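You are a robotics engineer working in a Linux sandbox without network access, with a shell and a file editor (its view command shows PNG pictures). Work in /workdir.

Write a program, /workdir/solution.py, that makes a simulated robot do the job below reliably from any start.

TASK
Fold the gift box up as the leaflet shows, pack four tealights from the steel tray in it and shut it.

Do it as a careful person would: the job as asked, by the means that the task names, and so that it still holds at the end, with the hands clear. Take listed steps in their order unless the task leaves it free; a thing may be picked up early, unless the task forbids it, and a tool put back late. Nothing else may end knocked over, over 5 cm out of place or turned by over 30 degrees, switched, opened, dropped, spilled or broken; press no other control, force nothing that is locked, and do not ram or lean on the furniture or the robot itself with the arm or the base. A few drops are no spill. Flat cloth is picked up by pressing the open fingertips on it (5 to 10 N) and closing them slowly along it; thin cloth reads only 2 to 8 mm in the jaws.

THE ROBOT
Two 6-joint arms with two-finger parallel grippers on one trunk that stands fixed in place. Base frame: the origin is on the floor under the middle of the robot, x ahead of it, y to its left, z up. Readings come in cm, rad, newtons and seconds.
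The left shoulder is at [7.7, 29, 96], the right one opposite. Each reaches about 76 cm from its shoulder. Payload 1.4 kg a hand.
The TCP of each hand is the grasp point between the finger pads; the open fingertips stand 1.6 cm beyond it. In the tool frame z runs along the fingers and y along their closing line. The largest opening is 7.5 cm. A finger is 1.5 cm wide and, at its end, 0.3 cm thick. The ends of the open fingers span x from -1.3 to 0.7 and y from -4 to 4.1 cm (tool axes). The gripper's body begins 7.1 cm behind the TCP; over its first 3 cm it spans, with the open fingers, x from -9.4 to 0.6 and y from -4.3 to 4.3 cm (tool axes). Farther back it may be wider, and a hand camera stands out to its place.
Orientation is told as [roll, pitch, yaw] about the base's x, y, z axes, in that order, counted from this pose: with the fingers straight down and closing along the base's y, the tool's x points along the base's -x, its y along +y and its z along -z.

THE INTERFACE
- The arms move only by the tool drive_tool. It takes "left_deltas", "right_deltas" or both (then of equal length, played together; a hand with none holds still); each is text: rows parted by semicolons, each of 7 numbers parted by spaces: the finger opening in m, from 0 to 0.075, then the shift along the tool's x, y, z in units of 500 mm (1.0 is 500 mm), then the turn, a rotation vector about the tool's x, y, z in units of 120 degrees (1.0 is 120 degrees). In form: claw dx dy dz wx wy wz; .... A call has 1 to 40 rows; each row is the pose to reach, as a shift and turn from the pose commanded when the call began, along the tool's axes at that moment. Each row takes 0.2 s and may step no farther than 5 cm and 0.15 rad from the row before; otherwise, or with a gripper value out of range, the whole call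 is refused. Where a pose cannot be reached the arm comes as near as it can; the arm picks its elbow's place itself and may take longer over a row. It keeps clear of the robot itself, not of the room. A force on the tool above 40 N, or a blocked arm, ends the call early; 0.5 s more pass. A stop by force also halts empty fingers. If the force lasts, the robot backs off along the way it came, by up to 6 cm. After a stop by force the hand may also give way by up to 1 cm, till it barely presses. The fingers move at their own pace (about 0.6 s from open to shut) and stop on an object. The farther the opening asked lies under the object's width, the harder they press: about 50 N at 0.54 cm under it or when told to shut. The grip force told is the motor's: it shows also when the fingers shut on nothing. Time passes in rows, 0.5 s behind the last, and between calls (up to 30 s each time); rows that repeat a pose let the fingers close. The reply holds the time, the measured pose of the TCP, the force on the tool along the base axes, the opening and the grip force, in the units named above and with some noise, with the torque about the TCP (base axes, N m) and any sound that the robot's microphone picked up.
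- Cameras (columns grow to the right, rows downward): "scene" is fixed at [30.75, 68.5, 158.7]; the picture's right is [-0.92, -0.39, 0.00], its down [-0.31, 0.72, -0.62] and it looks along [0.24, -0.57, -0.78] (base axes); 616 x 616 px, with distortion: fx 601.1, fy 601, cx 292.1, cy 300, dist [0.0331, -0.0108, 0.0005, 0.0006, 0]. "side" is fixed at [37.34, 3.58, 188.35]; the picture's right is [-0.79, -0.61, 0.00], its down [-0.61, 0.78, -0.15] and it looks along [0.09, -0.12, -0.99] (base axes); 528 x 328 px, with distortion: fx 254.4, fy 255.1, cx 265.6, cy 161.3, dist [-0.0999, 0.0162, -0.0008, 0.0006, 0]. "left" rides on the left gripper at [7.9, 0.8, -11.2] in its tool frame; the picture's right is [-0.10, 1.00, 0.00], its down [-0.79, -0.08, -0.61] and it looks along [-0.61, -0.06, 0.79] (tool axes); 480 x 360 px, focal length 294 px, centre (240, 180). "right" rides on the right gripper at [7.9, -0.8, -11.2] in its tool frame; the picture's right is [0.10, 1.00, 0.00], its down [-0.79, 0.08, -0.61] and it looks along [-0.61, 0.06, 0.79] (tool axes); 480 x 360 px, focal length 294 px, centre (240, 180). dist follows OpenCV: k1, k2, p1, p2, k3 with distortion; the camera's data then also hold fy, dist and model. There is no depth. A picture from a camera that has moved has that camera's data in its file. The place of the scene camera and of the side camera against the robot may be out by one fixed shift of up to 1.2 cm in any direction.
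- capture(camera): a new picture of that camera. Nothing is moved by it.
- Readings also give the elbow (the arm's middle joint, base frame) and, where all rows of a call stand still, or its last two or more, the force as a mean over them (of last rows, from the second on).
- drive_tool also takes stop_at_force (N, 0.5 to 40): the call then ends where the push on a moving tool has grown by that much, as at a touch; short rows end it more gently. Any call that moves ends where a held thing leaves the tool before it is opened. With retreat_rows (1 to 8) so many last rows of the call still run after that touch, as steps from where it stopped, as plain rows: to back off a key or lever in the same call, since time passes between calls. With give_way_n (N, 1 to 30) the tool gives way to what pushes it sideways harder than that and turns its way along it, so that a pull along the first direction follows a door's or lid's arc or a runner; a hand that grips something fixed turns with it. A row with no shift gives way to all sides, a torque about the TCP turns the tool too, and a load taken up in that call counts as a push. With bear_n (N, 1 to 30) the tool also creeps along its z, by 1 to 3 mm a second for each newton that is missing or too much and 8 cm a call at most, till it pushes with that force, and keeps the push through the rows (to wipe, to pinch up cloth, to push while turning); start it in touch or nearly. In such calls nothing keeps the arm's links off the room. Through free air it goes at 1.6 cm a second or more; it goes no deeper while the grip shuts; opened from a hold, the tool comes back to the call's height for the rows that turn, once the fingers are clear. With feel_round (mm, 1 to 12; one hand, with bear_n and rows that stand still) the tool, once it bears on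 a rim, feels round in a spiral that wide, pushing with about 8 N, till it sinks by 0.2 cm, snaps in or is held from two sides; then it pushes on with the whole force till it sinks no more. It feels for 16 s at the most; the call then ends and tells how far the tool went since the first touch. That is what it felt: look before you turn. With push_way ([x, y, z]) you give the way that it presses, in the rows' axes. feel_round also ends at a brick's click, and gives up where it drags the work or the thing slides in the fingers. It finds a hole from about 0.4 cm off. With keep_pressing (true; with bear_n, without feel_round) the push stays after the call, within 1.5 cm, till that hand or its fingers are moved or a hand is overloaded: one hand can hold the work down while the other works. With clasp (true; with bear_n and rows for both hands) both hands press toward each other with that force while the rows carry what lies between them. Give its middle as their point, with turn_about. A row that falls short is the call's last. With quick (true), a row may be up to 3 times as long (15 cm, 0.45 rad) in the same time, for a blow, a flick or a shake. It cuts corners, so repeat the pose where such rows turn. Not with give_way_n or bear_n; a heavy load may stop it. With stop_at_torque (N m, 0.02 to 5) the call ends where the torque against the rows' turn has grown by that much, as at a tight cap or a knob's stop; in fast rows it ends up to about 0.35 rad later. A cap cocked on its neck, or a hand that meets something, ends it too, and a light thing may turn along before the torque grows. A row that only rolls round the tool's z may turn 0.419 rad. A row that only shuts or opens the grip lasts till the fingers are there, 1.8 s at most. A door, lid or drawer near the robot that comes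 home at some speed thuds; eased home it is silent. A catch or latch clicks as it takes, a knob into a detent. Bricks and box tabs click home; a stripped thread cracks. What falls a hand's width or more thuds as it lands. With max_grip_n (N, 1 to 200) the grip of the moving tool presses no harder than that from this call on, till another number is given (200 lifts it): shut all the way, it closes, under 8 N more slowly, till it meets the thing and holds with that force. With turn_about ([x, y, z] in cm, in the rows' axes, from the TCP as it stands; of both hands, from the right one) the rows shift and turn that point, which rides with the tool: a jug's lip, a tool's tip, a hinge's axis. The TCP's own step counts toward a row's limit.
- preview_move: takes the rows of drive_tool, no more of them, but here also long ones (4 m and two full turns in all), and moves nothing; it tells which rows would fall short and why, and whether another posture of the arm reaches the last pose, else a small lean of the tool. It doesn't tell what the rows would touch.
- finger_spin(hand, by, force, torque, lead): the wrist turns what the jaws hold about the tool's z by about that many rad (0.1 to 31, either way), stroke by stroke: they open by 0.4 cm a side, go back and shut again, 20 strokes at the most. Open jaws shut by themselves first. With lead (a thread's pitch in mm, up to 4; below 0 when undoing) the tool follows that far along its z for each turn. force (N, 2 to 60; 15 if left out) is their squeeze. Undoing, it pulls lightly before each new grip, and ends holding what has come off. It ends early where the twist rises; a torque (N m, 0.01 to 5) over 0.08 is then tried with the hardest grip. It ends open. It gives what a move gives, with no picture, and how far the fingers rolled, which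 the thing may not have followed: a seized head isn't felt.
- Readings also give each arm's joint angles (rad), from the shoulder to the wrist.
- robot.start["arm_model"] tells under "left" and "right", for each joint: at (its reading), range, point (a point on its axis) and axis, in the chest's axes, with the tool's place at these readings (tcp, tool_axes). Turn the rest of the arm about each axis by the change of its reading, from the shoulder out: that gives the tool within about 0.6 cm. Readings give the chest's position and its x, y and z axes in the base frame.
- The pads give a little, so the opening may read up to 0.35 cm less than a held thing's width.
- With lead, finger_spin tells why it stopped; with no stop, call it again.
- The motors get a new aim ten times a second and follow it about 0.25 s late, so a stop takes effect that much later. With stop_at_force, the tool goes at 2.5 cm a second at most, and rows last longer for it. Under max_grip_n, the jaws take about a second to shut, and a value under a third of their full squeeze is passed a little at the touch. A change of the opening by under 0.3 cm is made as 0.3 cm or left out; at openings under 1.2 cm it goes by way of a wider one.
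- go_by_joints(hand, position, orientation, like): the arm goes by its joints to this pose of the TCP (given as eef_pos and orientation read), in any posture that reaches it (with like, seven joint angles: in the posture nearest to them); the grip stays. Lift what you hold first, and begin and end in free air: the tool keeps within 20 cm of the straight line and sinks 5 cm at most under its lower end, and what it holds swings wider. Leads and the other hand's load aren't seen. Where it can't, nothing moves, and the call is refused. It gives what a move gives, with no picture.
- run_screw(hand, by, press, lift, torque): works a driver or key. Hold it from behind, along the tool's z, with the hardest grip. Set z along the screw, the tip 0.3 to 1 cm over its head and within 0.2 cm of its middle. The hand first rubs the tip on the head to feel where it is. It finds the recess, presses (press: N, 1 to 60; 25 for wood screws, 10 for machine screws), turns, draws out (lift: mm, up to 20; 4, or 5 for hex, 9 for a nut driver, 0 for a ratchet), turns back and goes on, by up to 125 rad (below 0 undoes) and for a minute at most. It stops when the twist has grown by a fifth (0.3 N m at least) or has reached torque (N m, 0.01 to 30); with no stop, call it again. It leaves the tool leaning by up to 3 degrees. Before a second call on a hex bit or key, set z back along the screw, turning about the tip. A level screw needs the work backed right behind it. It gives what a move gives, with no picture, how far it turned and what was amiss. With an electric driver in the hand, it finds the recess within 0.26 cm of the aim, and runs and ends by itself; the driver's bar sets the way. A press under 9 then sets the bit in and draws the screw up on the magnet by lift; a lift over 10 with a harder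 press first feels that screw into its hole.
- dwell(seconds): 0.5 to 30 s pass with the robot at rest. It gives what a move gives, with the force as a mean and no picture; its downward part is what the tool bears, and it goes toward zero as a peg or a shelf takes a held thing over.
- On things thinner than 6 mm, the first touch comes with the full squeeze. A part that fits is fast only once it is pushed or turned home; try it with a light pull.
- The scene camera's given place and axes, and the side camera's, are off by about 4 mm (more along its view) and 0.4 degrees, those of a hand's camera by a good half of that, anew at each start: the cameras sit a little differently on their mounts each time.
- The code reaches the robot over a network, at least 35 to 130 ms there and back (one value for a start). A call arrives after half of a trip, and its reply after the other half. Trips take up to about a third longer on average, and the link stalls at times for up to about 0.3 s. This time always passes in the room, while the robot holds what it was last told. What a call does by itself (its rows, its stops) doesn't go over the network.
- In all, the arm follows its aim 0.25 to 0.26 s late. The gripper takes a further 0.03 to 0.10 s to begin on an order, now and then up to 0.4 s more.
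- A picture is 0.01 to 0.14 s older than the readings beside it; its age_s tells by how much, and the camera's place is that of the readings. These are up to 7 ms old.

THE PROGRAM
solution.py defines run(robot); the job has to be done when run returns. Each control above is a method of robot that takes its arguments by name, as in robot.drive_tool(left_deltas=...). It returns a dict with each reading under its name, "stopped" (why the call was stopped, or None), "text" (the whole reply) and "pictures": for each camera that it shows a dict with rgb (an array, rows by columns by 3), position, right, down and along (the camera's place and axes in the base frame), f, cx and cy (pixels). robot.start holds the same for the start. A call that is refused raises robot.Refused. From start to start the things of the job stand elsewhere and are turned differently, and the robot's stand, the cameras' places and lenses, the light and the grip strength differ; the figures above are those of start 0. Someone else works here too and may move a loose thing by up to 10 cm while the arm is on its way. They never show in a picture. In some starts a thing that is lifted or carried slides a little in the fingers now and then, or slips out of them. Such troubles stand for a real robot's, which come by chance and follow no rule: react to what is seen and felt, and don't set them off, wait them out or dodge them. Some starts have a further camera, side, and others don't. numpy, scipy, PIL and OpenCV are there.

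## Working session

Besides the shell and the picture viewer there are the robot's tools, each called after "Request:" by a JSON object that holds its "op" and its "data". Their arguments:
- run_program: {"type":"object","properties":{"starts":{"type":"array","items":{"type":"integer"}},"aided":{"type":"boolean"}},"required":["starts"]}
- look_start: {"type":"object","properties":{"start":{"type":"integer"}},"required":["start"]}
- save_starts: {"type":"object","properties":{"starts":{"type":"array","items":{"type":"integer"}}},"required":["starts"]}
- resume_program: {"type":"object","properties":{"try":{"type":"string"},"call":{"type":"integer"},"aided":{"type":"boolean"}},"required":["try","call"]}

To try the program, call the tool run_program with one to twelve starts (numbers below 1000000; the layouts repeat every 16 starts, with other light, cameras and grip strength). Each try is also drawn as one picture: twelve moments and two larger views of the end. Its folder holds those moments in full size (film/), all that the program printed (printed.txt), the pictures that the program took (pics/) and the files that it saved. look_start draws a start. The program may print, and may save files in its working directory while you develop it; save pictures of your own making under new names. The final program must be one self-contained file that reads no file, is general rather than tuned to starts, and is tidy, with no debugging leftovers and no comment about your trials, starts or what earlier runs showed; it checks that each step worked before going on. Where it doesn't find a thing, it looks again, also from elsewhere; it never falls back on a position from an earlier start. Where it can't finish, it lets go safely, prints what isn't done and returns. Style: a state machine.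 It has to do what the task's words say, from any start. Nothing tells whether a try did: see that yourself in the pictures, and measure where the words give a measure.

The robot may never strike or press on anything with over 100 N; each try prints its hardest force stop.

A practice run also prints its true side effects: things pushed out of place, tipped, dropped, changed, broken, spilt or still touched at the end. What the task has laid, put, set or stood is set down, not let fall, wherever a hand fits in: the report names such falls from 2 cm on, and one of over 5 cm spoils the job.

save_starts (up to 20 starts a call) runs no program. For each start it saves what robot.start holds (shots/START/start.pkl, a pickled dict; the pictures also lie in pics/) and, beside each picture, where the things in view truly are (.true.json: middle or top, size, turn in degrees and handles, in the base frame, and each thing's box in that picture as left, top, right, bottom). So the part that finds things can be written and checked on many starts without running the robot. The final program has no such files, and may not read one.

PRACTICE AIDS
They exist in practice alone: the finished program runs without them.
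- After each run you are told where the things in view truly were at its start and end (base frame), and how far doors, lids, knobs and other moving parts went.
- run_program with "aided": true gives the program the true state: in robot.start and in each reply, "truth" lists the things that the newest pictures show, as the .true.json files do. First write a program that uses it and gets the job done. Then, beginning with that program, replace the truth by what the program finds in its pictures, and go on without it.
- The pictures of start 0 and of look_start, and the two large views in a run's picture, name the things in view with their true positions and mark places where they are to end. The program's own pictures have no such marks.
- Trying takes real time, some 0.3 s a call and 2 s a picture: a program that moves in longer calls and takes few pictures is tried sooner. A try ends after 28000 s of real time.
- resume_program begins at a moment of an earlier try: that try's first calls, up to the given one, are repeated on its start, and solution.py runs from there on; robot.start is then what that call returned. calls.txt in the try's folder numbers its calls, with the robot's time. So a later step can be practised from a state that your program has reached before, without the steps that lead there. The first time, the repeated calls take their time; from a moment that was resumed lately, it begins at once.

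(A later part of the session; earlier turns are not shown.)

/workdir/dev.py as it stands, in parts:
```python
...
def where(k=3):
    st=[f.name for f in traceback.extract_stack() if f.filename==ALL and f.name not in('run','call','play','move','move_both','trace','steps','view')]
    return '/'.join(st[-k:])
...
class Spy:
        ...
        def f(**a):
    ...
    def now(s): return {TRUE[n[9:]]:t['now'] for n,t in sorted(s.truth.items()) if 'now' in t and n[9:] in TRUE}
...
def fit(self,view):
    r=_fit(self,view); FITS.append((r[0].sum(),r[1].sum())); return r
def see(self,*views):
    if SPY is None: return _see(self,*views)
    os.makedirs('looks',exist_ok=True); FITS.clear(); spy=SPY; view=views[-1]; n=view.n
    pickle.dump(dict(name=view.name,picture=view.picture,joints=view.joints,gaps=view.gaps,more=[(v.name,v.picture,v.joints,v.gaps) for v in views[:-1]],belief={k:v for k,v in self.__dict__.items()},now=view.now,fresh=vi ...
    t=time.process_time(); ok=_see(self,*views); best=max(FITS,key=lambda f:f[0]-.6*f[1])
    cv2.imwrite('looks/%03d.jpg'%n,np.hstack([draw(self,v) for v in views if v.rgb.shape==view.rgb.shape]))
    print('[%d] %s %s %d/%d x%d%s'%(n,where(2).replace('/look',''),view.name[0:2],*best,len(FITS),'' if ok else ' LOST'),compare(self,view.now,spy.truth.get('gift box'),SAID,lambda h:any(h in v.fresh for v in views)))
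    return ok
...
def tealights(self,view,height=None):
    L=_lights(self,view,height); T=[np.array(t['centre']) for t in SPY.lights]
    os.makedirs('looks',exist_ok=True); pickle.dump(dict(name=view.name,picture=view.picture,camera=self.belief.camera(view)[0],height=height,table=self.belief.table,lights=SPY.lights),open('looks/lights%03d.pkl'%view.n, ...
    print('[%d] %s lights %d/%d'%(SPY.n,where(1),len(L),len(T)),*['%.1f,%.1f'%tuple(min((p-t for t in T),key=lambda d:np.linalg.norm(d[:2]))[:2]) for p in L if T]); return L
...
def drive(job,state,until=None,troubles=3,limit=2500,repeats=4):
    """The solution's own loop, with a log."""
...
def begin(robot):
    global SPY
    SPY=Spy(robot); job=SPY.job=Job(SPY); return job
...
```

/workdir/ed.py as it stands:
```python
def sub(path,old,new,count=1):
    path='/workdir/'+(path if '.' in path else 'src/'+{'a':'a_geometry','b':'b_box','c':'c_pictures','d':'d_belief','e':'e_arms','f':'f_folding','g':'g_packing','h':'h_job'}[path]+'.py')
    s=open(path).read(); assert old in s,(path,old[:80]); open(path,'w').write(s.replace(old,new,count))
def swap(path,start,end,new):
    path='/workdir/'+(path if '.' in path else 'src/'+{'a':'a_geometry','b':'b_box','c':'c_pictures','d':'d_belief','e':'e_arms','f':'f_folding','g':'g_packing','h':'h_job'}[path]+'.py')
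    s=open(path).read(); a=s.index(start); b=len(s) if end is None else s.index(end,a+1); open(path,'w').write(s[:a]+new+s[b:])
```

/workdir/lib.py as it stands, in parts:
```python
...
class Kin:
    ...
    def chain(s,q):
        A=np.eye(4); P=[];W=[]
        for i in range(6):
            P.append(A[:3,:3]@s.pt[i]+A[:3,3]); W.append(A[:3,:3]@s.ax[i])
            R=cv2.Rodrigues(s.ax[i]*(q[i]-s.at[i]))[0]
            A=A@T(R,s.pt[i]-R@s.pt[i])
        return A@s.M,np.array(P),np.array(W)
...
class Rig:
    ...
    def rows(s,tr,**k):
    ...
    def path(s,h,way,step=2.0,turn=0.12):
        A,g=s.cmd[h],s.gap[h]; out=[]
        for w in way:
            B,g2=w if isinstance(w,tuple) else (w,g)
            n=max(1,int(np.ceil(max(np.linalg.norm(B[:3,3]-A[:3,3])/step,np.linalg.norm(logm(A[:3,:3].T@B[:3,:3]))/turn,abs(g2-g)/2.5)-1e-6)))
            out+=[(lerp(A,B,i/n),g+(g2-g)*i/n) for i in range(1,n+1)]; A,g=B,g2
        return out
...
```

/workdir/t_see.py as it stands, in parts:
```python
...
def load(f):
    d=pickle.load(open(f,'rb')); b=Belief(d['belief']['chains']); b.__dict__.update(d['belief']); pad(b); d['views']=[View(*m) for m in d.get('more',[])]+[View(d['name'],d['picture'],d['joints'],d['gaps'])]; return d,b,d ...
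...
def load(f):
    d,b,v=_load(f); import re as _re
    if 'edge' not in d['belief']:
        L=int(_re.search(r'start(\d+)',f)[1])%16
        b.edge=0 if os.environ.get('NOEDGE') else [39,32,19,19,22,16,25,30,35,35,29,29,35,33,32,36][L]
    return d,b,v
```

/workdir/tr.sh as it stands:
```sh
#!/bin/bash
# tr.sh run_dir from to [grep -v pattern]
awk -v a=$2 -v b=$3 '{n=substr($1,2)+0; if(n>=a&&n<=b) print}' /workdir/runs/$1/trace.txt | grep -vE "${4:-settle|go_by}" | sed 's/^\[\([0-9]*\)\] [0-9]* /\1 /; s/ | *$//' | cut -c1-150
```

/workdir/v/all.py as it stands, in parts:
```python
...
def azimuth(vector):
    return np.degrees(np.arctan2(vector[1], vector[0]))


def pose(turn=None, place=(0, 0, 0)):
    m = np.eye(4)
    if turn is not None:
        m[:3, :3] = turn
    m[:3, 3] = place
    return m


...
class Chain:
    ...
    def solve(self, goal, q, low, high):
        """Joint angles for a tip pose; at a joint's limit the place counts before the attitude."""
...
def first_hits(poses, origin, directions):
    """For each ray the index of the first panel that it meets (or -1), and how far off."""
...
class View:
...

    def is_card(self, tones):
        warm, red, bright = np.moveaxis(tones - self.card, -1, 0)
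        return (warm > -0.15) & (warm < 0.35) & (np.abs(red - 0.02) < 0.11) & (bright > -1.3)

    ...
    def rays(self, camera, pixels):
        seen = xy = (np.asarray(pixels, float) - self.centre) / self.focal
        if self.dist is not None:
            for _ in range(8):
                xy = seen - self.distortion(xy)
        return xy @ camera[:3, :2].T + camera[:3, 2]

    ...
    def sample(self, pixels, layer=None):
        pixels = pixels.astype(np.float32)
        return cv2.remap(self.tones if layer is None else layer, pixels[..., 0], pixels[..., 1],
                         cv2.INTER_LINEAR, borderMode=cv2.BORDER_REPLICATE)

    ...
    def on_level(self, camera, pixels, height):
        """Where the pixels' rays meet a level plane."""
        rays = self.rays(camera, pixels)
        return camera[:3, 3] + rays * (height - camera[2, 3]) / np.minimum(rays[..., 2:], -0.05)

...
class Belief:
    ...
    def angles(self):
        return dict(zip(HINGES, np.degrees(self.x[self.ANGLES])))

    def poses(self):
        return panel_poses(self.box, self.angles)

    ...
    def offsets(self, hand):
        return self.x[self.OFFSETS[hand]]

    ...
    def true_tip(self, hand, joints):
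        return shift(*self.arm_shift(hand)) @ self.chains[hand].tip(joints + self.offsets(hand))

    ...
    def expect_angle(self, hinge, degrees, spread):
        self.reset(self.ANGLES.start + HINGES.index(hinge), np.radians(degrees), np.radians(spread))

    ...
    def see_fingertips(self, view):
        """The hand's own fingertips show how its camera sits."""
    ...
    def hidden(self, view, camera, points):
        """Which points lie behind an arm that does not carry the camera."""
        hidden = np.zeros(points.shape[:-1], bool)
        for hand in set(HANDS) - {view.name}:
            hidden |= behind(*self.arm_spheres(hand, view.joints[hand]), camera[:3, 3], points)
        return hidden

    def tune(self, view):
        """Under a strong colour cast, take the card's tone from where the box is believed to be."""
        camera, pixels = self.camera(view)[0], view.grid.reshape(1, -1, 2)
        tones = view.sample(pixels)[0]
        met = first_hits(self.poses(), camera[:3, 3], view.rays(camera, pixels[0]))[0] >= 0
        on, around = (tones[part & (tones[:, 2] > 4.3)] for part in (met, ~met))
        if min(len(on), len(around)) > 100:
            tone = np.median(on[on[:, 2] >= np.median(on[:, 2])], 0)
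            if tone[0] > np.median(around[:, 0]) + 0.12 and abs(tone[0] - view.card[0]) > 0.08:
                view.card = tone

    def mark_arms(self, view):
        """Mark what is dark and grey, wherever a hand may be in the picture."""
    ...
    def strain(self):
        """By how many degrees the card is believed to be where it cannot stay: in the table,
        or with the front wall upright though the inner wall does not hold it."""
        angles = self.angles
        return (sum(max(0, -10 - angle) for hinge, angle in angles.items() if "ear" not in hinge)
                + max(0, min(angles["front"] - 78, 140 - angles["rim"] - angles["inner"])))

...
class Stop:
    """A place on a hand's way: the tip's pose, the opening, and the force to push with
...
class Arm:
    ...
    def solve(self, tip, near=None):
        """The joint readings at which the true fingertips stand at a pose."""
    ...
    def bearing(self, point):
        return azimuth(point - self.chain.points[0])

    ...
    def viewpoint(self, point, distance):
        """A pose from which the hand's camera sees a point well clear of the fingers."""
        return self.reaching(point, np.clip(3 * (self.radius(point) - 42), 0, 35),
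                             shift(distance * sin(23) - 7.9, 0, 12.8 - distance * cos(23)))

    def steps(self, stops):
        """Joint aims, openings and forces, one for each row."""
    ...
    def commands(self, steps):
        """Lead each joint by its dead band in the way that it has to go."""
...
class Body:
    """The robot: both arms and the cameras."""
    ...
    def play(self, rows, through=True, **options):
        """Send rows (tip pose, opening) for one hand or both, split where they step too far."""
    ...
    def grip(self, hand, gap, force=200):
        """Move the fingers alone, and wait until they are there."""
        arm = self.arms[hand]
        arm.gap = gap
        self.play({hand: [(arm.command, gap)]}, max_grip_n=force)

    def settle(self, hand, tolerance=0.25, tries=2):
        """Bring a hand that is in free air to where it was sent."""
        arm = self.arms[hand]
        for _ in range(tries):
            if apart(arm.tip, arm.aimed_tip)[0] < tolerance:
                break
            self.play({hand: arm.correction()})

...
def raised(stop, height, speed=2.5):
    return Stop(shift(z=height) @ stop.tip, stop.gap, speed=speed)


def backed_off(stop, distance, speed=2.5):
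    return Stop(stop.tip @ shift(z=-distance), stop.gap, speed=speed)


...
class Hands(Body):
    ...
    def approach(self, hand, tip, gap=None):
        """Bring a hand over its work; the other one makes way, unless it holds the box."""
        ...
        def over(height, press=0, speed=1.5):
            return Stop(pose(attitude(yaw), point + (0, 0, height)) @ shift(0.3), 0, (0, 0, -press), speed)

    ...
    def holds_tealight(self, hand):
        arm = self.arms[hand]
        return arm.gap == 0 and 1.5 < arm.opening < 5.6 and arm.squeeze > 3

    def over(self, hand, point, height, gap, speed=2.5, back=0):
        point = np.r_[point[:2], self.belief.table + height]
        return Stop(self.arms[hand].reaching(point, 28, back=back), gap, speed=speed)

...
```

View /workdir/v/m.png

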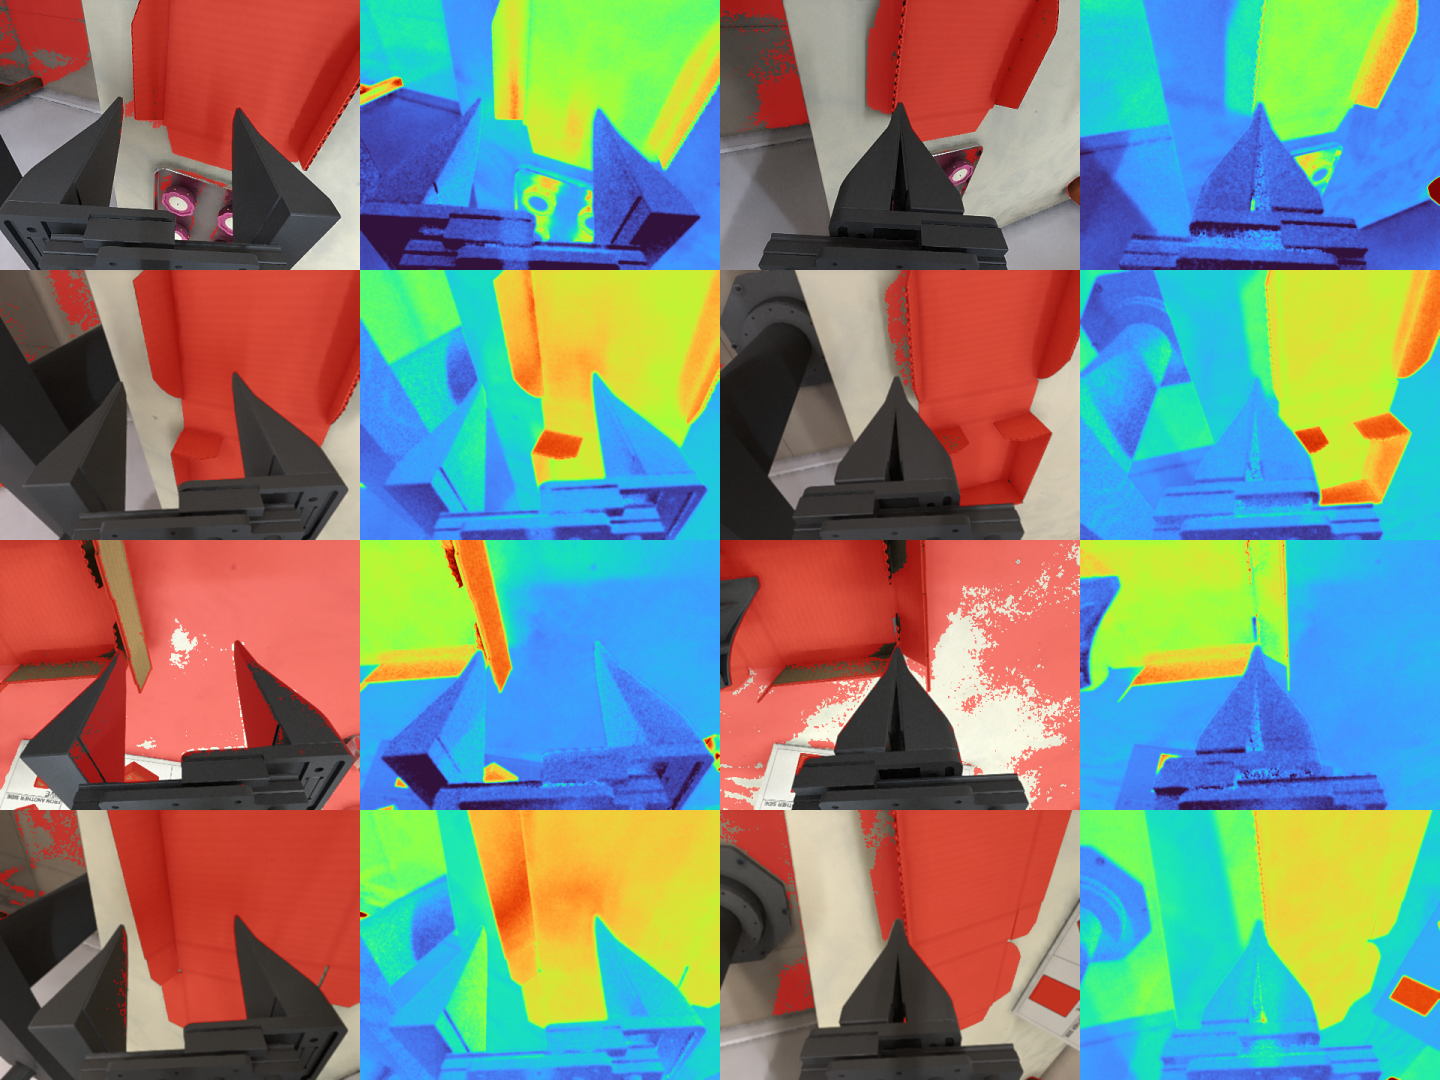

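```bash
cd /workdir && cat > t_stat.py <<'E'
from t_see import *
import multiprocessing as mp
def one(f):
    d,b,v=load(f); now=d['now']
    if d['name'] not in HANDS or not now: return None
    for h in HINGES:
        if h in now: b.expect_angle(h,now[h],2)
    b.guesses=[{}]
    if not b.see(*d['views']): return None
    out=[]
    for v in d['views']:
        camera,pixels=b.camera(v)[0],v.grid.reshape(1,-1,2); rays=v.rays(camera,pixels[0])
        index,depth=first_hits(b.poses(),camera[:3,3],rays); sh=v.grid.shape[:2]
        met=(index>=0).reshape(sh); arms=ndimage.binary_dilation((v.sample(pixels,v.arms)[0]>0.5).reshape(sh),iterations=2)
        arms|=b.hidden(v,camera,camera[:3,3]+rays*np.minimum(depth,40)[:,None]).reshape(sh); arms[sh[0]*2//3:]=True
        on=ndimage.binary_erosion(met,iterations=1)&~arms; off=ndimage.binary_dilation(met,iterations=8)&~ndimage.binary_dilation(met,iterations=1)&~arms
        off&=(v.on_level(camera,pixels[0],b.table)[:,0]>b.edge).reshape(sh)
        T=v.sample(pixels)[0].reshape(*sh,3)
        if on.sum()>50 and off.sum()>50: out.append((f,v.card,T[on][::3],T[off][::3]))
    return out
if __name__=='__main__':
    files=sorted(glob.glob('runs/10[67]_start*/looks/[0-9]*.pkl'))[::6]
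    cv2.setNumThreads(0)
    with mp.Pool(2) as P: R=[x for r in P.map(one,files,4) if r for x in r]
    pickle.dump(R,open('v/tones.pkl','wb')); print(len(R))
E
export OMP_NUM_THREADS=1; time python t_stat.py; python - <<'E'
import pickle,numpy as np,cv2
R=pickle.load(open('/workdir/v/tones.pkl','rb'))
on=np.vstack([r[2]-r[1] for r in R]); off=np.vstack([r[3]-r[1] for r in R])
np.set_printoptions(linewidth=200,suppress=True,precision=2)
W=np.arange(-.3,.151,.03); B=np.array([-1.5,-1.1,-.8,-.6,-.4,-.2,0,.2,.4,.6,1.2])
h1=np.histogram2d(on[:,2],on[:,0],[B,W])[0]; h0=np.histogram2d(off[:,2],off[:,0],[B,W])[0]
print('warm',W)
for i in range(len(B)-1): print('%5.1f on '%B[i],h1[i].astype(int)); print('      off',h0[i].astype(int))
E
```

```text
398
warm [-0.3  -0.27 -0.24 -0.21 -0.18 -0.15 -0.12 -0.09 -0.06 -0.03 -0.    0.03  0.06  0.09  0.12  0.15]
 -1.5 on  [  0   0   0   0   1   0   1   5  25  28  42  92 140 167 129]
      off [1 1 0 0 1 0 2 2 3 2 1 0 4 0 6]
 -1.1 on  [  0   1   1   2   2   7  12  38  86 139 204 397 732 712 509]
      off [ 1  1  0  0  3  4  8  5  4  3  4  5  7  8 11]
 -0.8 on  [   0    1    0    2    9    8   24  102  166  284  385  708  992 1120  933]
      off [ 0  1  2  3 19 39 38 16 15  5 17 14 17 17 20]
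 -0.6 on  [   1    3    1    4   20   35   75  207  485  709  937 1128 1366 1167 1353]
      off [ 11  10  11  42 149 185  99  22  17  20  27  39  60  66  46]
 -0.4 on  [   1    5    2    6    8  111  163  288  896 2319 2766 2673 2184 1373  666]
      off [ 58  63  88 152 359 432 145  17  17  15  18   8   6   9   4]
 -0.2 on  [    2     8    11     6     9    26   260   326  2407 14674 18103  9827  3985   648   199]
      off [284 248 295 401 489 373  52   6  10   3   1   1   0   0   3]
  0.0 on  [    9     8    11     3     5    13    40   562  5296 34458 26977  1097    82    24    35]
      off [717 984 788 583 282  62   9   4   2   1   0   0   0   0   0]
  0.2 on  [  0   5   2   5  15   9  22 205 552 432 114  10   7   0   0]
      off [4785 4820 1377  286   47   10    1    1    0    0    0    0    0    0    0]
  0.4 on  [33 42 55  2 11  2  1  2  5  0  0  0  0  0  0]
      off [5149 3528  591   52   11    1    0    0    0    0    0    0    0    0    0]
  0.6 on  [101  87  12   1   0   0   0   0   0   0   0   0   0   0   0]
      off [275 405 157   2   0   0   0   0   0   0   0   0   0   0   0]
real	0m38.784s
user	1m15.329s
sys	0m0.255s
```

```bash
cd /workdir && python - <<'E'
from ed import *
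sub('d','''        if min(len(on), len(around)) > 100:
            tone = np.median(on[on[:, 2] >= np.median(on[:, 2])], 0)
            if tone[0] > np.median(around[:, 0]) + 0.12 and abs(tone[0] - view.card[0]) > 0.08:
                view.card = tone
''','''        warmer = on[on[:, 0] > np.median(around[:, 0]) + 0.12] if len(around) > 100 else on[:0]
        if len(warmer) > max(100, 0.6 * len(on)):
            tone = np.median(warmer[warmer[:, 2] >= np.median(warmer[:, 2])], 0)
            if abs(tone[0] - view.card[0]) > 0.05:
                view.card = tone
''')
sub('c','''    def is_card(self, tones):
        warm, red, bright = np.moveaxis(tones - self.card, -1, 0)
        return (warm > -0.15) &''','''    def is_card(self, tones, margin=0.15):
        warm, red, bright = np.moveaxis(tones - self.card, -1, 0)
        return (warm > -margin) &''')
E
cat > t_feat.py <<'E'
"""Features of every guess's fit, for tuning the score."""
from t_see import *
import multiprocessing as mp
def covers(self,view):
    camera,pixels=self.camera(view)[0],view.grid.reshape(1,-1,2); rays=view.rays(camera,pixels[0])
    index,depth=first_hits(self.poses(),camera[:3,3],rays); met=(index>=0)&(view.sample(pixels,view.arms)[0]<0.5)
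    met[met]=~self.hidden(view,camera,camera[:3,3]+rays[met]*depth[met,None])
    before=view.on_level(camera,pixels[0,met],self.table)[:,0]>self.edge; T=view.sample(pixels)[0,met]
    return np.array([[(view.is_card(T,m)&before).sum(),(~view.is_card(T,m)).sum()] for m in (.15,.11,.09,.07)])
def one(f):
    d,b,v=load(f); G=list(b.guesses[0]); now=d['now']; views=d['views']
    if len(b.guesses)<2 or not all(h in now for h in G): return None
    for h,a in b.angles.items():
        if h not in G and h in now and abs(a-now[h])>6 and h not in('rim','inner'):
            child=PANELS[h].parent in G and 'ear' in h
            if child: b.expect_angle(h,a-12 if a>-5 else now[h]+12,10)
            elif not any(PANELS[g].parent==h for g in G) or abs(a-now[h])>20: b.expect_angle(h,now[h]+2,3)
    for slot,view in enumerate(views):
        view.slot=slot; b.tune(view); b.mark_arms(view)
        if view.name in HANDS: b.see_fingertips(view)
    prior=b.x,b.cov; fits=[]
    for guess in b.guesses:
        b.x,b.cov=prior[0].copy(),prior[1].copy()
        for h,a in guess.items(): b.expect_angle(h,a,8)
        agree,due=b.fit(views); A=b.angles
        err=[A[h]-now[h] for h in G if h not in('rim','inner')]+([A['rim']+A['inner']-now['rim']-now['inner']] if 'rim' in G else [])
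        fits.append(dict(agree=agree,due=due,cover=sum(covers(b,v) for v in views),strain=b.strain(),strayed=sum(max(0,abs(A[h]-a)-18) for h,a in guess.items()),err=max(err,key=abs),doubtful=MOVES_WITH[:,[HINGES.index(h) for h in guess]].any(1)))
    return f[5:8]+'_'+f.split('start')[1].replace('/looks/','_')[:-4],G,all(h in d['fresh'] for h in G),fits
if __name__=='__main__':
    files=[f for a in sys.argv[1:] for f in sorted(glob.glob('runs/%s_start*/looks/[0-9]*.pkl'%a))]
    cv2.setNumThreads(0)
    with mp.Pool(2) as P: R=[r for r in P.map(one,files,4) if r]
    pickle.dump(R,open('v/feat_%s.pkl'%'_'.join(sys.argv[1:]),'wb')); print(len(R))
E
export OMP_NUM_THREADS=1; (time python t_feat.py 107 106) > v/feat.log 2>&1 &
sleep 1; cd /workdir; ./tr.sh 107_start15 558 648 | cut -c1-170 | head -90; grep -n "lights\|TROUBLE" runs/107_start15/log.txt | tail -32 | cut -c1-150
```

```text
559 approach/rise r 2.1,33.4,11.0 err -0.2,-0.0,0.0 g0.0 N41 F2
561 lights_in_box/approach r 9.6,10.3,14.7 err -0.0,-0.1,0.1 g7.0 N0 F4
564 spare_tealight/approach r -0.1,40.7,20.4 err 0.0,0.0,0.1 g7.0 N0 F4
566 pack/take_tealight r 5.3,41.4,10.6 err 0.6,-0.2,-0.1 g7.0 N0 F3
568 pack/take_tealight r 0.5,42.6,0.7 err 0.3,-0.1,-0.1 g7.0 N0 F3
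571 take_tealight/grip r 0.5,42.7,0.7 err 0.3,-0.0,-0.1 g4.5 N12 F2
572 set_tealight/carry_tealight r -3.0,-3.0,8.4 err 0.1,-0.3,0.4 g4.5 N11 F8
574 set_tealight/stand_tealight r -3.1,-2.5,3.2 err 0.3,0.6,-0.2 g4.5 N11 F1
577 set_tealight/stand_tealight r -3.3,-3.0,1.0 err 0.0,0.2,0.4 g4.5 N11 F3
578 stand_tealight/grip r -3.5,-3.1,1.0 err -0.1,0.0,0.4 g6.2 N0 F3
579 set_tealight/stand_tealight r -3.6,-3.4,10.6 err -0.2,-0.2,-0.4 g6.2 N0 F2
581 lights_in_box/approach r 9.6,10.4,14.6 err -0.1,0.1,0.1 g7.1 N0 F4
584 spare_tealight/approach r 0.2,40.7,20.4 err 0.1,0.0,0.1 g7.1 N0 F6
586 pack/take_tealight r 0.7,43.7,9.7 err 0.9,-0.2,-0.2 g7.1 N0 F2
588 pack/take_tealight r -1.8,49.1,0.7 err 0.6,-0.1,-0.1 g7.1 N0 F4
591 take_tealight/grip r -2.5,49.1,0.7 err -0.1,-0.1,-0.1 g3.2 N0 F3
592 take_tealight/grip r -2.5,49.1,0.7 err -0.1,-0.1,-0.1 g1.8 N0 F2
593 recover/let_go r -2.4,49.0,0.7 err 0.0,-0.1,-0.0 g3.8 N0 F3
594 let_go/rise r -3.1,49.2,11.2 err -0.6,0.1,0.2 g3.8 N0 F3
596 lights_in_box/approach r 9.7,10.1,14.7 err -0.0,-0.1,0.1 g6.9 N0 F4
599 spare_tealight/approach r 0.3,40.8,20.4 err 0.1,0.1,0.1 g6.9 N0 F6
601 pack/take_tealight r 0.2,44.4,9.1 err 0.4,-0.2,-0.4 g6.9 N0 F2
603 pack/take_tealight r -2.0,50.2,0.7 err 0.5,-0.2,-0.1 g6.9 N0 F2
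606 take_tealight/grip r -2.4,50.3,0.7 err 0.0,-0.1,-0.1 g3.2 N0 F3
607 take_tealight/grip r -2.3,50.3,0.6 err 0.1,-0.1,-0.2 g1.4 N0 F4
608 recover/let_go r -2.2,50.3,0.6 err 0.1,-0.1,-0.0 g3.4 N0 F4
609 let_go/rise r -2.8,50.3,11.3 err -0.5,0.0,0.3 g3.4 N0 F2
611 lights_in_box/approach r 9.8,10.1,14.5 err 0.0,-0.1,-0.0 g6.9 N0 F5
614 spare_tealight/approach r 0.3,40.8,20.3 err 0.2,0.1,-0.0 g6.9 N0 F6
616 pack/take_tealight r -2.8,45.3,9.3 err 0.0,-0.0,-0.1 g6.9 N0 F2
618 pack/take_tealight r -2.9,51.4,0.8 err 0.0,-0.1,0.0 g6.9 N0 F4
619 take_tealight/grip r -3.4,51.5,1.0 err -0.5,0.0,0.2 g0.0 N42 F3
620 recover/let_go r -3.5,51.5,1.0 err -0.0,0.0,0.1 g2.0 N0 F3
621 let_go/rise r -4.0,51.6,11.3 err -0.6,0.0,0.3 g2.0 N0 F3
623 lights_in_box/approach r 9.9,10.3,14.5 err 0.1,0.1,0.0 g7.0 N0 F4
626 spare_tealight/approach r 0.2,40.7,20.4 err 0.1,0.1,0.0 g7.0 N0 F6
628 pack/take_tealight r -4.1,46.0,9.0 err 0.4,-0.4,-0.4 g7.0 N0 F4
630 pack/take_tealight r -5.2,52.9,1.8 err -0.6,0.3,1.0 g7.0 N0 F6
633 take_tealight/grip r -4.1,52.2,-0.0 err 0.5,-0.4,-0.8 g0.1 N0 F6
634 recover/let_go r -4.0,52.2,-0.0 err 0.1,0.0,0.0 g2.1 N0 F5
635 let_go/rise r -4.6,52.2,11.1 err -0.4,-0.0,0.1 g2.1 N0 F2
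637 lights_in_box/approach r 9.8,10.0,14.7 err 0.1,-0.2,0.1 g7.0 N0 F4
640 spare_tealight/approach r 0.2,40.6,20.4 err 0.0,0.0,0.1 g7.0 N0 F6
642 pack/take_tealight r -4.1,47.0,9.2 err 0.3,-0.1,-0.3 g7.0 N0 F5
644 pack/take_tealight r -4.4,53.5,1.1 err 0.0,0.1,0.3 g7.0 N0 F4
647 take_tealight/grip r -4.4,53.5,0.9 err 0.0,0.0,0.1 g3.3 N1 F1
648 take_tealight/grip r -4.3,53.4,0.9 err 0.1,-0.1,0.1 g1.8 N0 F2
104:[562] lights_in_box ri 188/162 x1 box -0.2 0.1 0 z0.5 |
105:[562] lights_in_box lights 0/4
106:[565] spare_tealight lights 4/4 0.0,0.9 -0.1,1.1 0.1,1.0 0.1,1.1
107:[567] take_tealight lights 3/4 -0.6,0.6 -0.5,0.7 -0.7,0.7
109:[573] set_tealight lights 1/4 -0.7,-0.5
111:[582] lights_in_box ri 180/163 x1 box -0.2 0.0 1 z0.5 | rim=95~11(81)
112:[582] lights_in_box lights 1/4 -0.3,-0.1
113:[585] spare_tealight lights 3/4 -0.3,1.1 -0.1,0.9 -0.1,1.1
114:[587] take_tealight lights 3/4 -0.5,1.6 -0.2,1.7 -0.4,1.8
116:TROUBLE Failed the fingers have missed the tealight in pack/take_tealight
118:[597] lights_in_box ri 182/163 x1 box -0.2 0.0 1 z0.5 |
119:[597] lights_in_box lights 1/4 -0.4,-0.0
120:[600] spare_tealight lights 3/4 -0.4,1.1 -0.2,1.0 -0.2,1.1
121:[602] take_tealight lights 3/4 -0.6,1.7 -0.3,1.8 -0.5,1.9
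123:TROUBLE Failed the fingers have missed the tealight in pack/take_tealight
125:[612] lights_in_box ri 181/162 x1 box -0.2 0.1 1 z0.5 |
126:[612] lights_in_box lights 1/4 -0.4,-0.0
127:[615] spare_tealight lights 3/4 -0.3,1.1 -0.2,1.0 -0.2,1.2
128:[617] take_tealight lights 2/4 0.1,2.1 0.2,1.9
129:TROUBLE Failed the fingers have missed the tealight in pack/take_tealight
131:[624] lights_in_box ri 188/163 x1 box -0.1 -0.1 1 z0.5 | rim=96~11(81)* w-=101~3(97)
132:[624] lights_in_box lights 1/4 -0.3,-0.2
133:[627] spare_tealight lights 3/4 -0.3,1.0 -0.0,0.9 -0.1,1.1
134:[629] take_tealight lights 2/4 0.2,1.9 0.4,1.8
135:TROUBLE Failed the fingers have missed the tealight in pack/take_tealight
137:[638] lights_in_box ri 182/162 x1 box -0.1 -0.1 1 z0.5 | rim=97~11(81)* lid=4~2(-0)
138:[638] lights_in_box lights 1/4 -0.2,-0.2
139:[641] spare_tealight lights 3/4 -0.3,1.1 -0.2,1.0 -0.3,1.1
140:[643] take_tealight lights 2/4 0.2,1.8 0.4,1.7
142:TROUBLE Failed the fingers have missed the tealight in pack/take_tealight
```

```bash
cd /workdir && grep -n '!!' runs/107_start{28,30,15,21,0}/log.txt | grep -v click | cut -c1-220 | sed 's/runs.107_start//; s/log.txt:[0-9]*: *//' ; ./tr.sh 107_start30 36 102 | cut -c1-150
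```

```text
28/[39] fold_up/nick !! ['stopped in row 17 (left hand): the arm was blocked (hand on something outside)']
28/[47] fold_up/scoop !! ['stopped in row 11 (left hand): the force on the tool passed its limit at 40 N (the readings are from after the stop)']
28/[81] fold_up/nick !! ['stopped in row 18 (left hand): the arm was blocked (hand on something outside)']
28/[158] fold_up/flatten !! ['stopped in row 18 (left hand): the force on the tool passed its limit at 40 N (the readings are from after the stop)']
28/[168] fold_up/flatten !! ['stopped in row 16 (left hand): the force on the tool passed its limit at 46 N (the readings are from after the stop)']
28/[354] roll_front_wall/tuck_front !! ['stopped in row 2 (left hand): the held thing left the tool']
28/[359] roll_front_wall/tuck_front !! ['stopped in row 7 (left hand): the force on the tool passed its limit at 40 N (the readings are from after the stop)']
28/[449] roll_front_wall/tuck_front !! ['stopped in row 8 (left hand): the force on the tool passed its limit at 40 N (the readings are from after the stop)']
30/[41] fold_up/nick !! ['stopped in row 19 (left hand): the arm was blocked (hand on something outside)']
30/[50] fold_up/nick !! ['stopped in row 18 (left hand): the force on the tool passed its limit at 44 N (the readings are from after the stop)']
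30/[59] fold_up/nick !! ['stopped in row 19 (left hand): the force on the tool passed its limit at 53 N (the readings are from after the stop)']
30/[81] fold_up/scoop !! ["stopped in row 5 (left hand): the arm was blocked (arm near the robot's body)"]
30/[125] fold_up/nick !! ['stopped in row 14 (left hand): the held thing left the tool']
30/[256] fold_front_ears/fold_ear !! ['stopped in row 2 (left hand): the arm was blocked (hand on something outside)']
30/[415] roll_front_wall/tuck_front !! ['stopped in row 2 (left hand): the held thing left the tool']
30/[417] roll_front_wall/tuck_front !! ['stopped in row 2 (left hand): the held thing left the tool']
15/[73] fold_up/nick !! ['stopped in row 14 (left hand): the held thing left the tool']
15/[92] fold_up/scoop !! ['stopped in row 14 (left hand): the held thing left the tool']
15/[315] roll_front_wall/tuck_front !! ['stopped in row 2 (left hand): the held thing left the tool']
15/[443] fold_up/nick !! ['stopped in row 18 (right hand): the arm was blocked (hand on something outside)']
15/[452] fold_up/nick !! ['stopped in row 18 (right hand): the force on the tool passed its limit at 46 N (the readings are from after the stop)']
15/[472] fold_up/flatten !! ['stopped in row 16 (right hand): the force on the tool passed its limit at 48 N (the readings are from after the stop)']
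15/[481] fold_up/flatten !! ['stopped in row 16 (right hand): the arm was blocked (hand on something outside)']
15/[530] fold_up/nick !! ['stopped in row 20 (right hand): the held thing left the tool']
15/[549] fold_up/scoop !! ['stopped in row 12 (right hand): the held thing left the tool']
15/[591] take_tealight/grip !! ['stopped in row 1 (right hand): the held thing left the tool']
15/[606] take_tealight/grip !! ['stopped in row 1 (right hand): the held thing left the tool']
15/[647] take_tealight/grip !! ['stopped in row 1 (right hand): the held thing left the tool']
21/[41] fold_up/nick !! ['stopped in row 18 (left hand): the held thing left the tool']
21/[69] fold_up/nick !! ['stopped in row 20 (left hand): the arm was blocked']
21/[70] nick/release !! ['stopped in row 1 (left hand): the held thing left the tool']
21/[181] fold_up/scoop !! ['stopped in row 13 (left hand): the arm was blocked']
21/[369] roll_front_wall/tuck_front !! ['stopped in row 2 (left hand): the held thing left the tool']
21/[371] roll_front_wall/tuck_front !! ['stopped in row 2 (left hand): the held thing left the tool']
21/[567] fold_up/nick !! ['stopped in row 18 (right hand): the held thing left the tool']
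21/[681] raise_lid/lift_by_wing !! ['right hand out of reach, approached as far as the arm can: row 1 (row 1: the arm would meet the other arm; short by 0.5 cm and 0.017 rad)']
21/[683] raise_lid/lift_by_wing !! ['right hand out of reach, approached as far as the arm can: row 1 (row 1: the arm would meet the other arm; short by 2.1 cm and 0.105 rad)']
21/[685] let_go/rise !! ['left hand out of reach, approached as far as the arm can: row 5 (row 5: the arm would meet the other arm; short by 1.7 cm and 0.0 rad)']
21/[704] raise_lid/lift_by_wing !! ['right hand out of reach, approached as far as the arm can: row 1 (row 1: the arm would meet the other arm; short by 0.7 cm and 0.017 rad)']
21/[706] raise_lid/lift_by_wing !! ['right hand out of reach, approached as far as the arm can: row 1 (row 1: the arm would meet the other arm; short by 2.2 cm and 0.087 rad)']
21/[708] let_go/rise !! ['left hand out of reach, approached as far as the arm can: row 5 (row 5: the arm would meet the other arm; short by 1.8 cm and 0.0 rad)']
0/[99] fold_up/nick !! ['stopped in row 16 (left hand): the force on the tool passed its limit at 40 N (the readings are from after the stop)']
0/[126] fold_up/nick !! ['stopped in row 15 (left hand): the held thing left the tool']
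0/[345] roll_front_wall/tuck_front !! ['stopped in row 2 (left hand): the held thing left the tool']
0/[347] roll_front_wall/tuck_front !! ['stopped in row 2 (left hand): the held thing left the tool']
0/[651] fold_up/scoop !! ['stopped in row 9 (right hand): the held thing left the tool']
37 nick l 10.0,0.1,1.3 err 0.2,0.1,0.1 g7.5 N0 F5
40 nick l 10.7,-0.2,-0.3 err 0.3,-0.2,-0.3 g4.9 N7 F11 |  | 46.1 42.3 170
41 nick l 8.0,-1.1,1.5 err -2.0,-1.1,-0.0 g4.1 N0 F9 |  | 48.2 43.3 172
42 nick/release l 3.9,-0.0,7.3 err -1.0,-0.0,-1.2 g7.3 N0 F6 |  | 47.3 43.0 173
44 look l 12.3,0.6,7.6 err 0.9,0.6,-0.9 g0.0 N42 F4
46 nick l 9.6,0.2,1.0 err -0.3,0.2,-0.7 g7.5 N0 F4
49 nick l 10.5,-0.5,-0.5 err 0.2,-0.5,-0.4 g4.9 N7 F17 |  | 47.2 43.0 173
50 nick l 9.1,-1.3,1.8 err -0.8,-1.3,0.4 g4.7 N0 F8 | s+=12 | 48.6 43.2 171
51 nick/release l 4.6,0.3,8.1 err -0.3,0.3,-0.4 g7.5 N0 F8 |  | 47.3 41.9 174
53 look l 12.5,1.0,7.4 err 1.0,1.0,-1.1 g0.0 N41 F5
55 nick l 9.8,0.2,2.2 err -0.5,0.2,-0.8 g7.5 N0 F5
58 nick l 10.9,0.3,-0.5 err 0.6,0.3,-0.4 g5.0 N10 F18 |  | 46.8 42.0 174
59 nick l 7.6,-1.1,1.1 err -2.6,-1.1,-0.2 g4.4 N7 F13 | s+=48 | 49.8 42.4 170
60 nick/release l 5.9,1.0,7.6 err 1.1,1.0,-0.9 g7.5 N0 F6 | s+=23 | 46.1 41.1 175
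62 look l 14.2,1.8,8.7 err 2.8,1.8,0.2 g0.0 N41 F3
64 scoop l 12.7,1.6,2.9 err 2.2,1.6,0.0 g6.5 N0 F5
67 scoop l 13.3,1.4,-0.0 err 2.7,1.4,-0.8 g3.0 N1 F5 | bk=3 s+=10 | 44.2 41.7 -179 tilt 10
68 scoop l 5.7,0.7,7.8 err 0.8,0.7,-0.7 g7.5 N0 F6 | bk=-0 s+=17 | 44.0 41.5 -177
70 look l 14.2,1.5,8.7 err 2.7,1.5,0.2 g0.0 N42 F4
72 nick l 12.7,1.4,3.2 err 2.4,1.4,0.2 g7.5 N0 F4
75 nick l 13.0,1.1,-0.3 err 2.7,1.1,-0.2 g4.7 N1 F9 | bk=3 s+=10 | 42.6 41.7 -175 tilt 9
76 nick l 13.5,1.4,1.1 err 1.2,1.4,-0.3 g4.1 N0 F19 | fr=2 | 40.4 42.9 -165 tilt 10
77 nick/release l 6.0,0.5,8.2 err 1.2,0.5,-0.3 g7.3 N0 F5 | bk=-0 s+=17 | 36.8 43.5 -155
79 look l 14.1,1.5,8.9 err 2.7,1.5,0.4 g0.0 N42 F4
81 scoop l 11.1,0.4,4.1 err 0.5,0.4,1.7 g6.6 N0 F3
82 recover/let_go l 11.1,0.5,4.1 err -0.0,0.1,-0.0 g7.5 N0 F3
83 let_go/rise l 9.8,0.0,11.7 err -1.3,-0.4,0.7 g7.5 N0 F4
85 approach l 6.1,-0.0,13.8 err -0.0,-0.0,-0.2 g7.5 N0 F4
87 raise_side/fold_up l 4.5,-0.1,8.2 err -0.4,-0.1,-0.3 g7.5 N0 F4
89 look l 12.1,-0.1,8.7 err 0.7,-0.1,0.2 g0.0 N41 F2
91 scoop l 10.8,-0.1,2.3 err 0.2,-0.1,0.0 g6.6 N0 F4
94 scoop l 11.5,0.1,0.9 err 0.5,0.1,-0.4 g2.4 N14 F4 | s+=30 | 36.6 43.5 -155
95 scoop l 8.5,-0.1,3.4 err 0.4,-0.1,-0.2 g0.2 N54 F5 | fr=1 s+=90 | 36.6 43.4 -155
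96 scoop l 5.3,0.1,2.5 err -0.4,0.1,-0.1 g0.2 N54 F6 | s+=133 | 37.2 43.5 -155
97 scoop/wait dwell
98 scoop l 9.3,-0.1,3.6 err 1.2,-0.1,-0.0 g0.2 N54 F3 | s+=92 | 35.3 43.1 -155
99 scoop l 3.9,0.0,8.1 err -0.9,0.0,-0.4 g7.3 N0 F4 | s+=77 | 35.6 43.2 -155
101 look l 12.1,-0.1,8.7 err 0.6,-0.1,0.2 g0.0 N39 F3
```

```bash
cd /workdir && ls runs/107_start30 runs/107_start30/cp | head -30; cat v/feat.log; sed -n 80,174p src/a_geometry.py
```

```text
runs/107_start30:
all.py
calls.txt
cp
film
film.png
log.txt
looks
pics
printed.txt
solution.py
trace.txt

runs/107_start30/cp:
000_find_things.pkl
007_move_tray_aside.pkl
025_move_tray_aside.pkl
028_raise_first_side.pkl
083_raise_first_side.pkl
102_raise_far_side.pkl
188_raise_near_side.pkl
218_fold_front_ears.pkl
260_fold_front_ears.pkl
287_raise_front_wall.pkl
299_raise_front_wall.pkl
311_raise_front_wall.pkl
344_raise_front_wall.pkl
374_raise_front_wall.pkl
374_roll_front_wall.pkl
426_fold_back_ears.pkl
    return pose(m[:3, :3].T, -m[:3, :3].T @ m[:3, 3])


def apply(m, points):
    return np.asarray(points, float) @ m[:3, :3].T + m[:3, 3]


def turn_about(vector, point):
    r = rotation(vector)
    return pose(r, point - r @ point)


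def between(a, b, share):
    turn = rotation(share * rotation_vector(a[:3, :3].T @ b[:3, :3]))
    return pose(a[:3, :3] @ turn, a[:3, 3] + share * (b[:3, 3] - a[:3, 3]))


def apart(a, b):
    """Distance and angle (rad) between two poses."""
    return (np.linalg.norm(b[:3, 3] - a[:3, 3]),
            np.linalg.norm(rotation_vector(a[:3, :3].T @ b[:3, :3])))


def twists_at(axes, point):
    """Unit shifts along three axes (columns) and unit turns about them, through a point."""
    return np.block([[axes.T, np.zeros((3, 3))], [np.cross(point, axes.T), axes.T]])


def attitude(yaw, lean=0.0, toward=0.0):
    """Tool axes. The fingers' sloping sides face `yaw` and the camera sits opposite;
    the fingers point `lean` off the vertical, toward `yaw` + `toward`."""
    return rz(yaw + toward) @ ry(-lean) @ rz(-toward) @ FINGERS_DOWN


# ---------------------------------------------------------------- arm kinematics

JOINTS = [0, 1, 3, 4, 5, 6]
TIP = shift(z=1.6)  # the fingertips, seen from the TCP


class Chain:
    """Kinematics of one arm, up to the point between its fingertips."""

    def __init__(self, model, chest):
        self.zero = np.array(model["at"])[JOINTS]
        self.limits = np.array(model["range"])[JOINTS]
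        self.points = apply(chest, np.array(model["point"])[JOINTS])
        axes = np.array(model["axis"])[JOINTS] @ chest[:3, :3].T
        self.axes = axes / np.linalg.norm(axes, axis=1)[:, None]
        tool = Rotation.from_matrix(np.array(model["tool_axes"]).T).as_matrix()
        self.home = chest @ pose(tool, model["tcp"]) @ TIP

    def forward(self, q):
        """The tip's pose, and a point on each joint's axis with that axis."""
        m, points, axes = np.eye(4), np.empty((6, 3)), np.empty((6, 3))
        for i in range(6):
            points[i] = m[:3, :3] @ self.points[i] + m[:3, 3]
            axes[i] = m[:3, :3] @ self.axes[i]
            m = m @ turn_about(self.axes[i] * (q[i] - self.zero[i]), self.points[i])
        return m @ self.home, points, axes

    def tip(self, q):
        return self.forward(q)[0]

    def jacobian(self, q):
        m, points, axes = self.forward(q)
        return np.vstack([np.cross(axes, m[:3, 3] - points).T, axes.T])

    def guess(self, goal):
        offset = goal[:3, 3] - self.points[0]
        bearing = np.arctan2(offset[1], offset[0])
        fin = np.arctan2(-goal[1, 0], -goal[0, 0])
        roll = np.radians(wrap(np.degrees(fin - bearing)))
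        return np.array([bearing, 0.7, 1.5, 0.9, 1.57, np.clip(roll, -2, 2)]) * [
            np.sign(self.axes[0][2]), 1, 1, 1, 1, -np.sign(self.axes[0][2])]

    def solve(self, goal, q, low, high):
        """Joint angles for a tip pose; at a joint's limit the place counts before the attitude."""
        weight = np.array([1, 1, 1, 4, 4, 4.0])
        q = np.clip(q, low, high)
        for _ in range(40):
            m, points, axes = self.forward(q)
            turn = cv2.Rodrigues(goal[:3, :3] @ m[:3, :3].T)[0].ravel()
            error = np.r_[goal[:3, 3] - m[:3, 3], turn] * weight
            jac = np.vstack([np.cross(axes, m[:3, 3] - points).T, axes.T]) * weight[:, None]
            for _ in range(2):
                step = np.linalg.solve(jac.T @ jac + 0.05 * np.eye(6), jac.T @ error)
                held = ((q <= low) & (step < 0)) | ((q >= high) & (step > 0))
                if not held.any():
                    break
                jac[:, held] = 0
            if np.abs(step).max() < 2e-4:
                break
            q = np.clip(q + step * min(1, 0.3 / np.abs(step).max()), low, high)
        return q
```

```bash
cd /workdir && cat > solution.py <<'E'
import sys; sys.path.insert(0,'/workdir')
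import dev
from dev import *
def run(robot):
    job=dev.begin(robot); dev.drive(job,job.find_things,until='raise_first_side',troubles=4,repeats=4)
    self=job; hand='right'; arm=self.arms[hand]; spy=job.robot
    self.approach(hand,arm.viewpoint(self.tray[:3,3],36),7)
    lights=self.tealights(self.view(hand))
    offs={30:(0,-1.2,0.6,-0.6),28:(1.2,0,-0.6,1.6),15:(-1.6,0.6,0,-1.0),21:(1.0,-0.8,2.0,0)}[dev.START]
    for light,off in zip(sorted(lights,key=arm.radius),offs):
        self.move(hand,backed_off(self.over(hand,light,1,7,back=11),11,3.5))
        light=min(self.tealights(self.view(hand)),key=lambda p:np.linalg.norm(p-light))
        grasp=self.over(hand,light,0.8,7,1.2,11)
        self.move(hand,backed_off(grasp,3),grasp); self.settle(hand)
        self.move(hand,Stop(raised(grasp,-0.6).tip,7,(0,0,-6),1))
        tip=arm.tip; v=self.view(hand); cv2.imwrite('t%d.png'%spy.n,v.rgb[:,:,::-1])
        seen=self.tealights(v,tip[2,3]+1.4)
        away=np.r_[tip[:2,2],0]/np.linalg.norm(tip[:2,2]); across=np.cross([0,0,1],away)
        if not seen: print('none'); continue
        p=min(seen,key=lambda p:np.linalg.norm(p-light))
        print('TOUCH z %.2f (true %.2f) light-tip away %.2f across %.2f; first estimate away %.2f across %.2f; turn %.0f'%(tip[2,3]-self.belief.table,tip[2,3]-74,(p-tip[:3,3])@away,(p-tip[:3,3])@across,(light-p)@away,(light-p)@across,azimuth(away)-arm.bearing(p)))
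        g=Stop(pose(grasp.tip[:3,:3],np.r_[(p+off*away)[:2],tip[2,3]+0.4]),7,speed=1)
        self.move(hand,g); self.settle(hand,0.15)
        real=(arm.tip[:3,3]-p)@away
        self.grip(hand,0,12); ok=self.holds_tealight(hand); o=arm.opening
        if ok:
            self.move(hand,raised(Stop(g.tip,0),3)); v=self.view(hand); ok2=self.holds_tealight(hand); self.move(hand,Stop(g.tip,0,speed=1))
        print('GRIP off %.1f real %.2f held %s %s open %.1f'%(off,real,ok,ok and ok2,o))
        self.grip(hand,7); self.move(hand,backed_off(g,11))
    if dev.START not in(30,28): return
    move=Body.move
    def fine(self,hand,*stops,**o):
        if 'nick' in dev.where(1) and len(stops)==4 or 'flatten' in dev.where(1) and len(stops)==6:
            arm=self.arms[hand]; rows=arm.commands(steps:=arm.steps(stops))
            for i in range(0,len(rows),3):
                try: self.play({hand:rows[i:i+3]},**o)
                finally:
                    k=min(i+2,len(rows)-1); r=spy.last
                    print('  row',k+1,'q',arm.joints,'aim-q',steps[k][0]-arm.joints,'cmd-q',arm.chain.solve(rows[k][0],arm.joints,*arm.chain.limits.T)-arm.joints,'F',r[hand+'_force'],'g%.1f'%arm.opening,'tip',(arm.tip-self.belief.true_tip(hand,steps[k][0]))[:3,3])
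        else: move(self,hand,*stops,**o)
    Body.move=fine
    print('limits',self.arms['left'].chain.limits.T,'offsets',self.belief.offsets('left'))
    dev.drive(job,job.raise_first_side,until='raise_far_side',troubles=0,repeats=1)
E
cat v/feat.log
```

```text
(no output)
```

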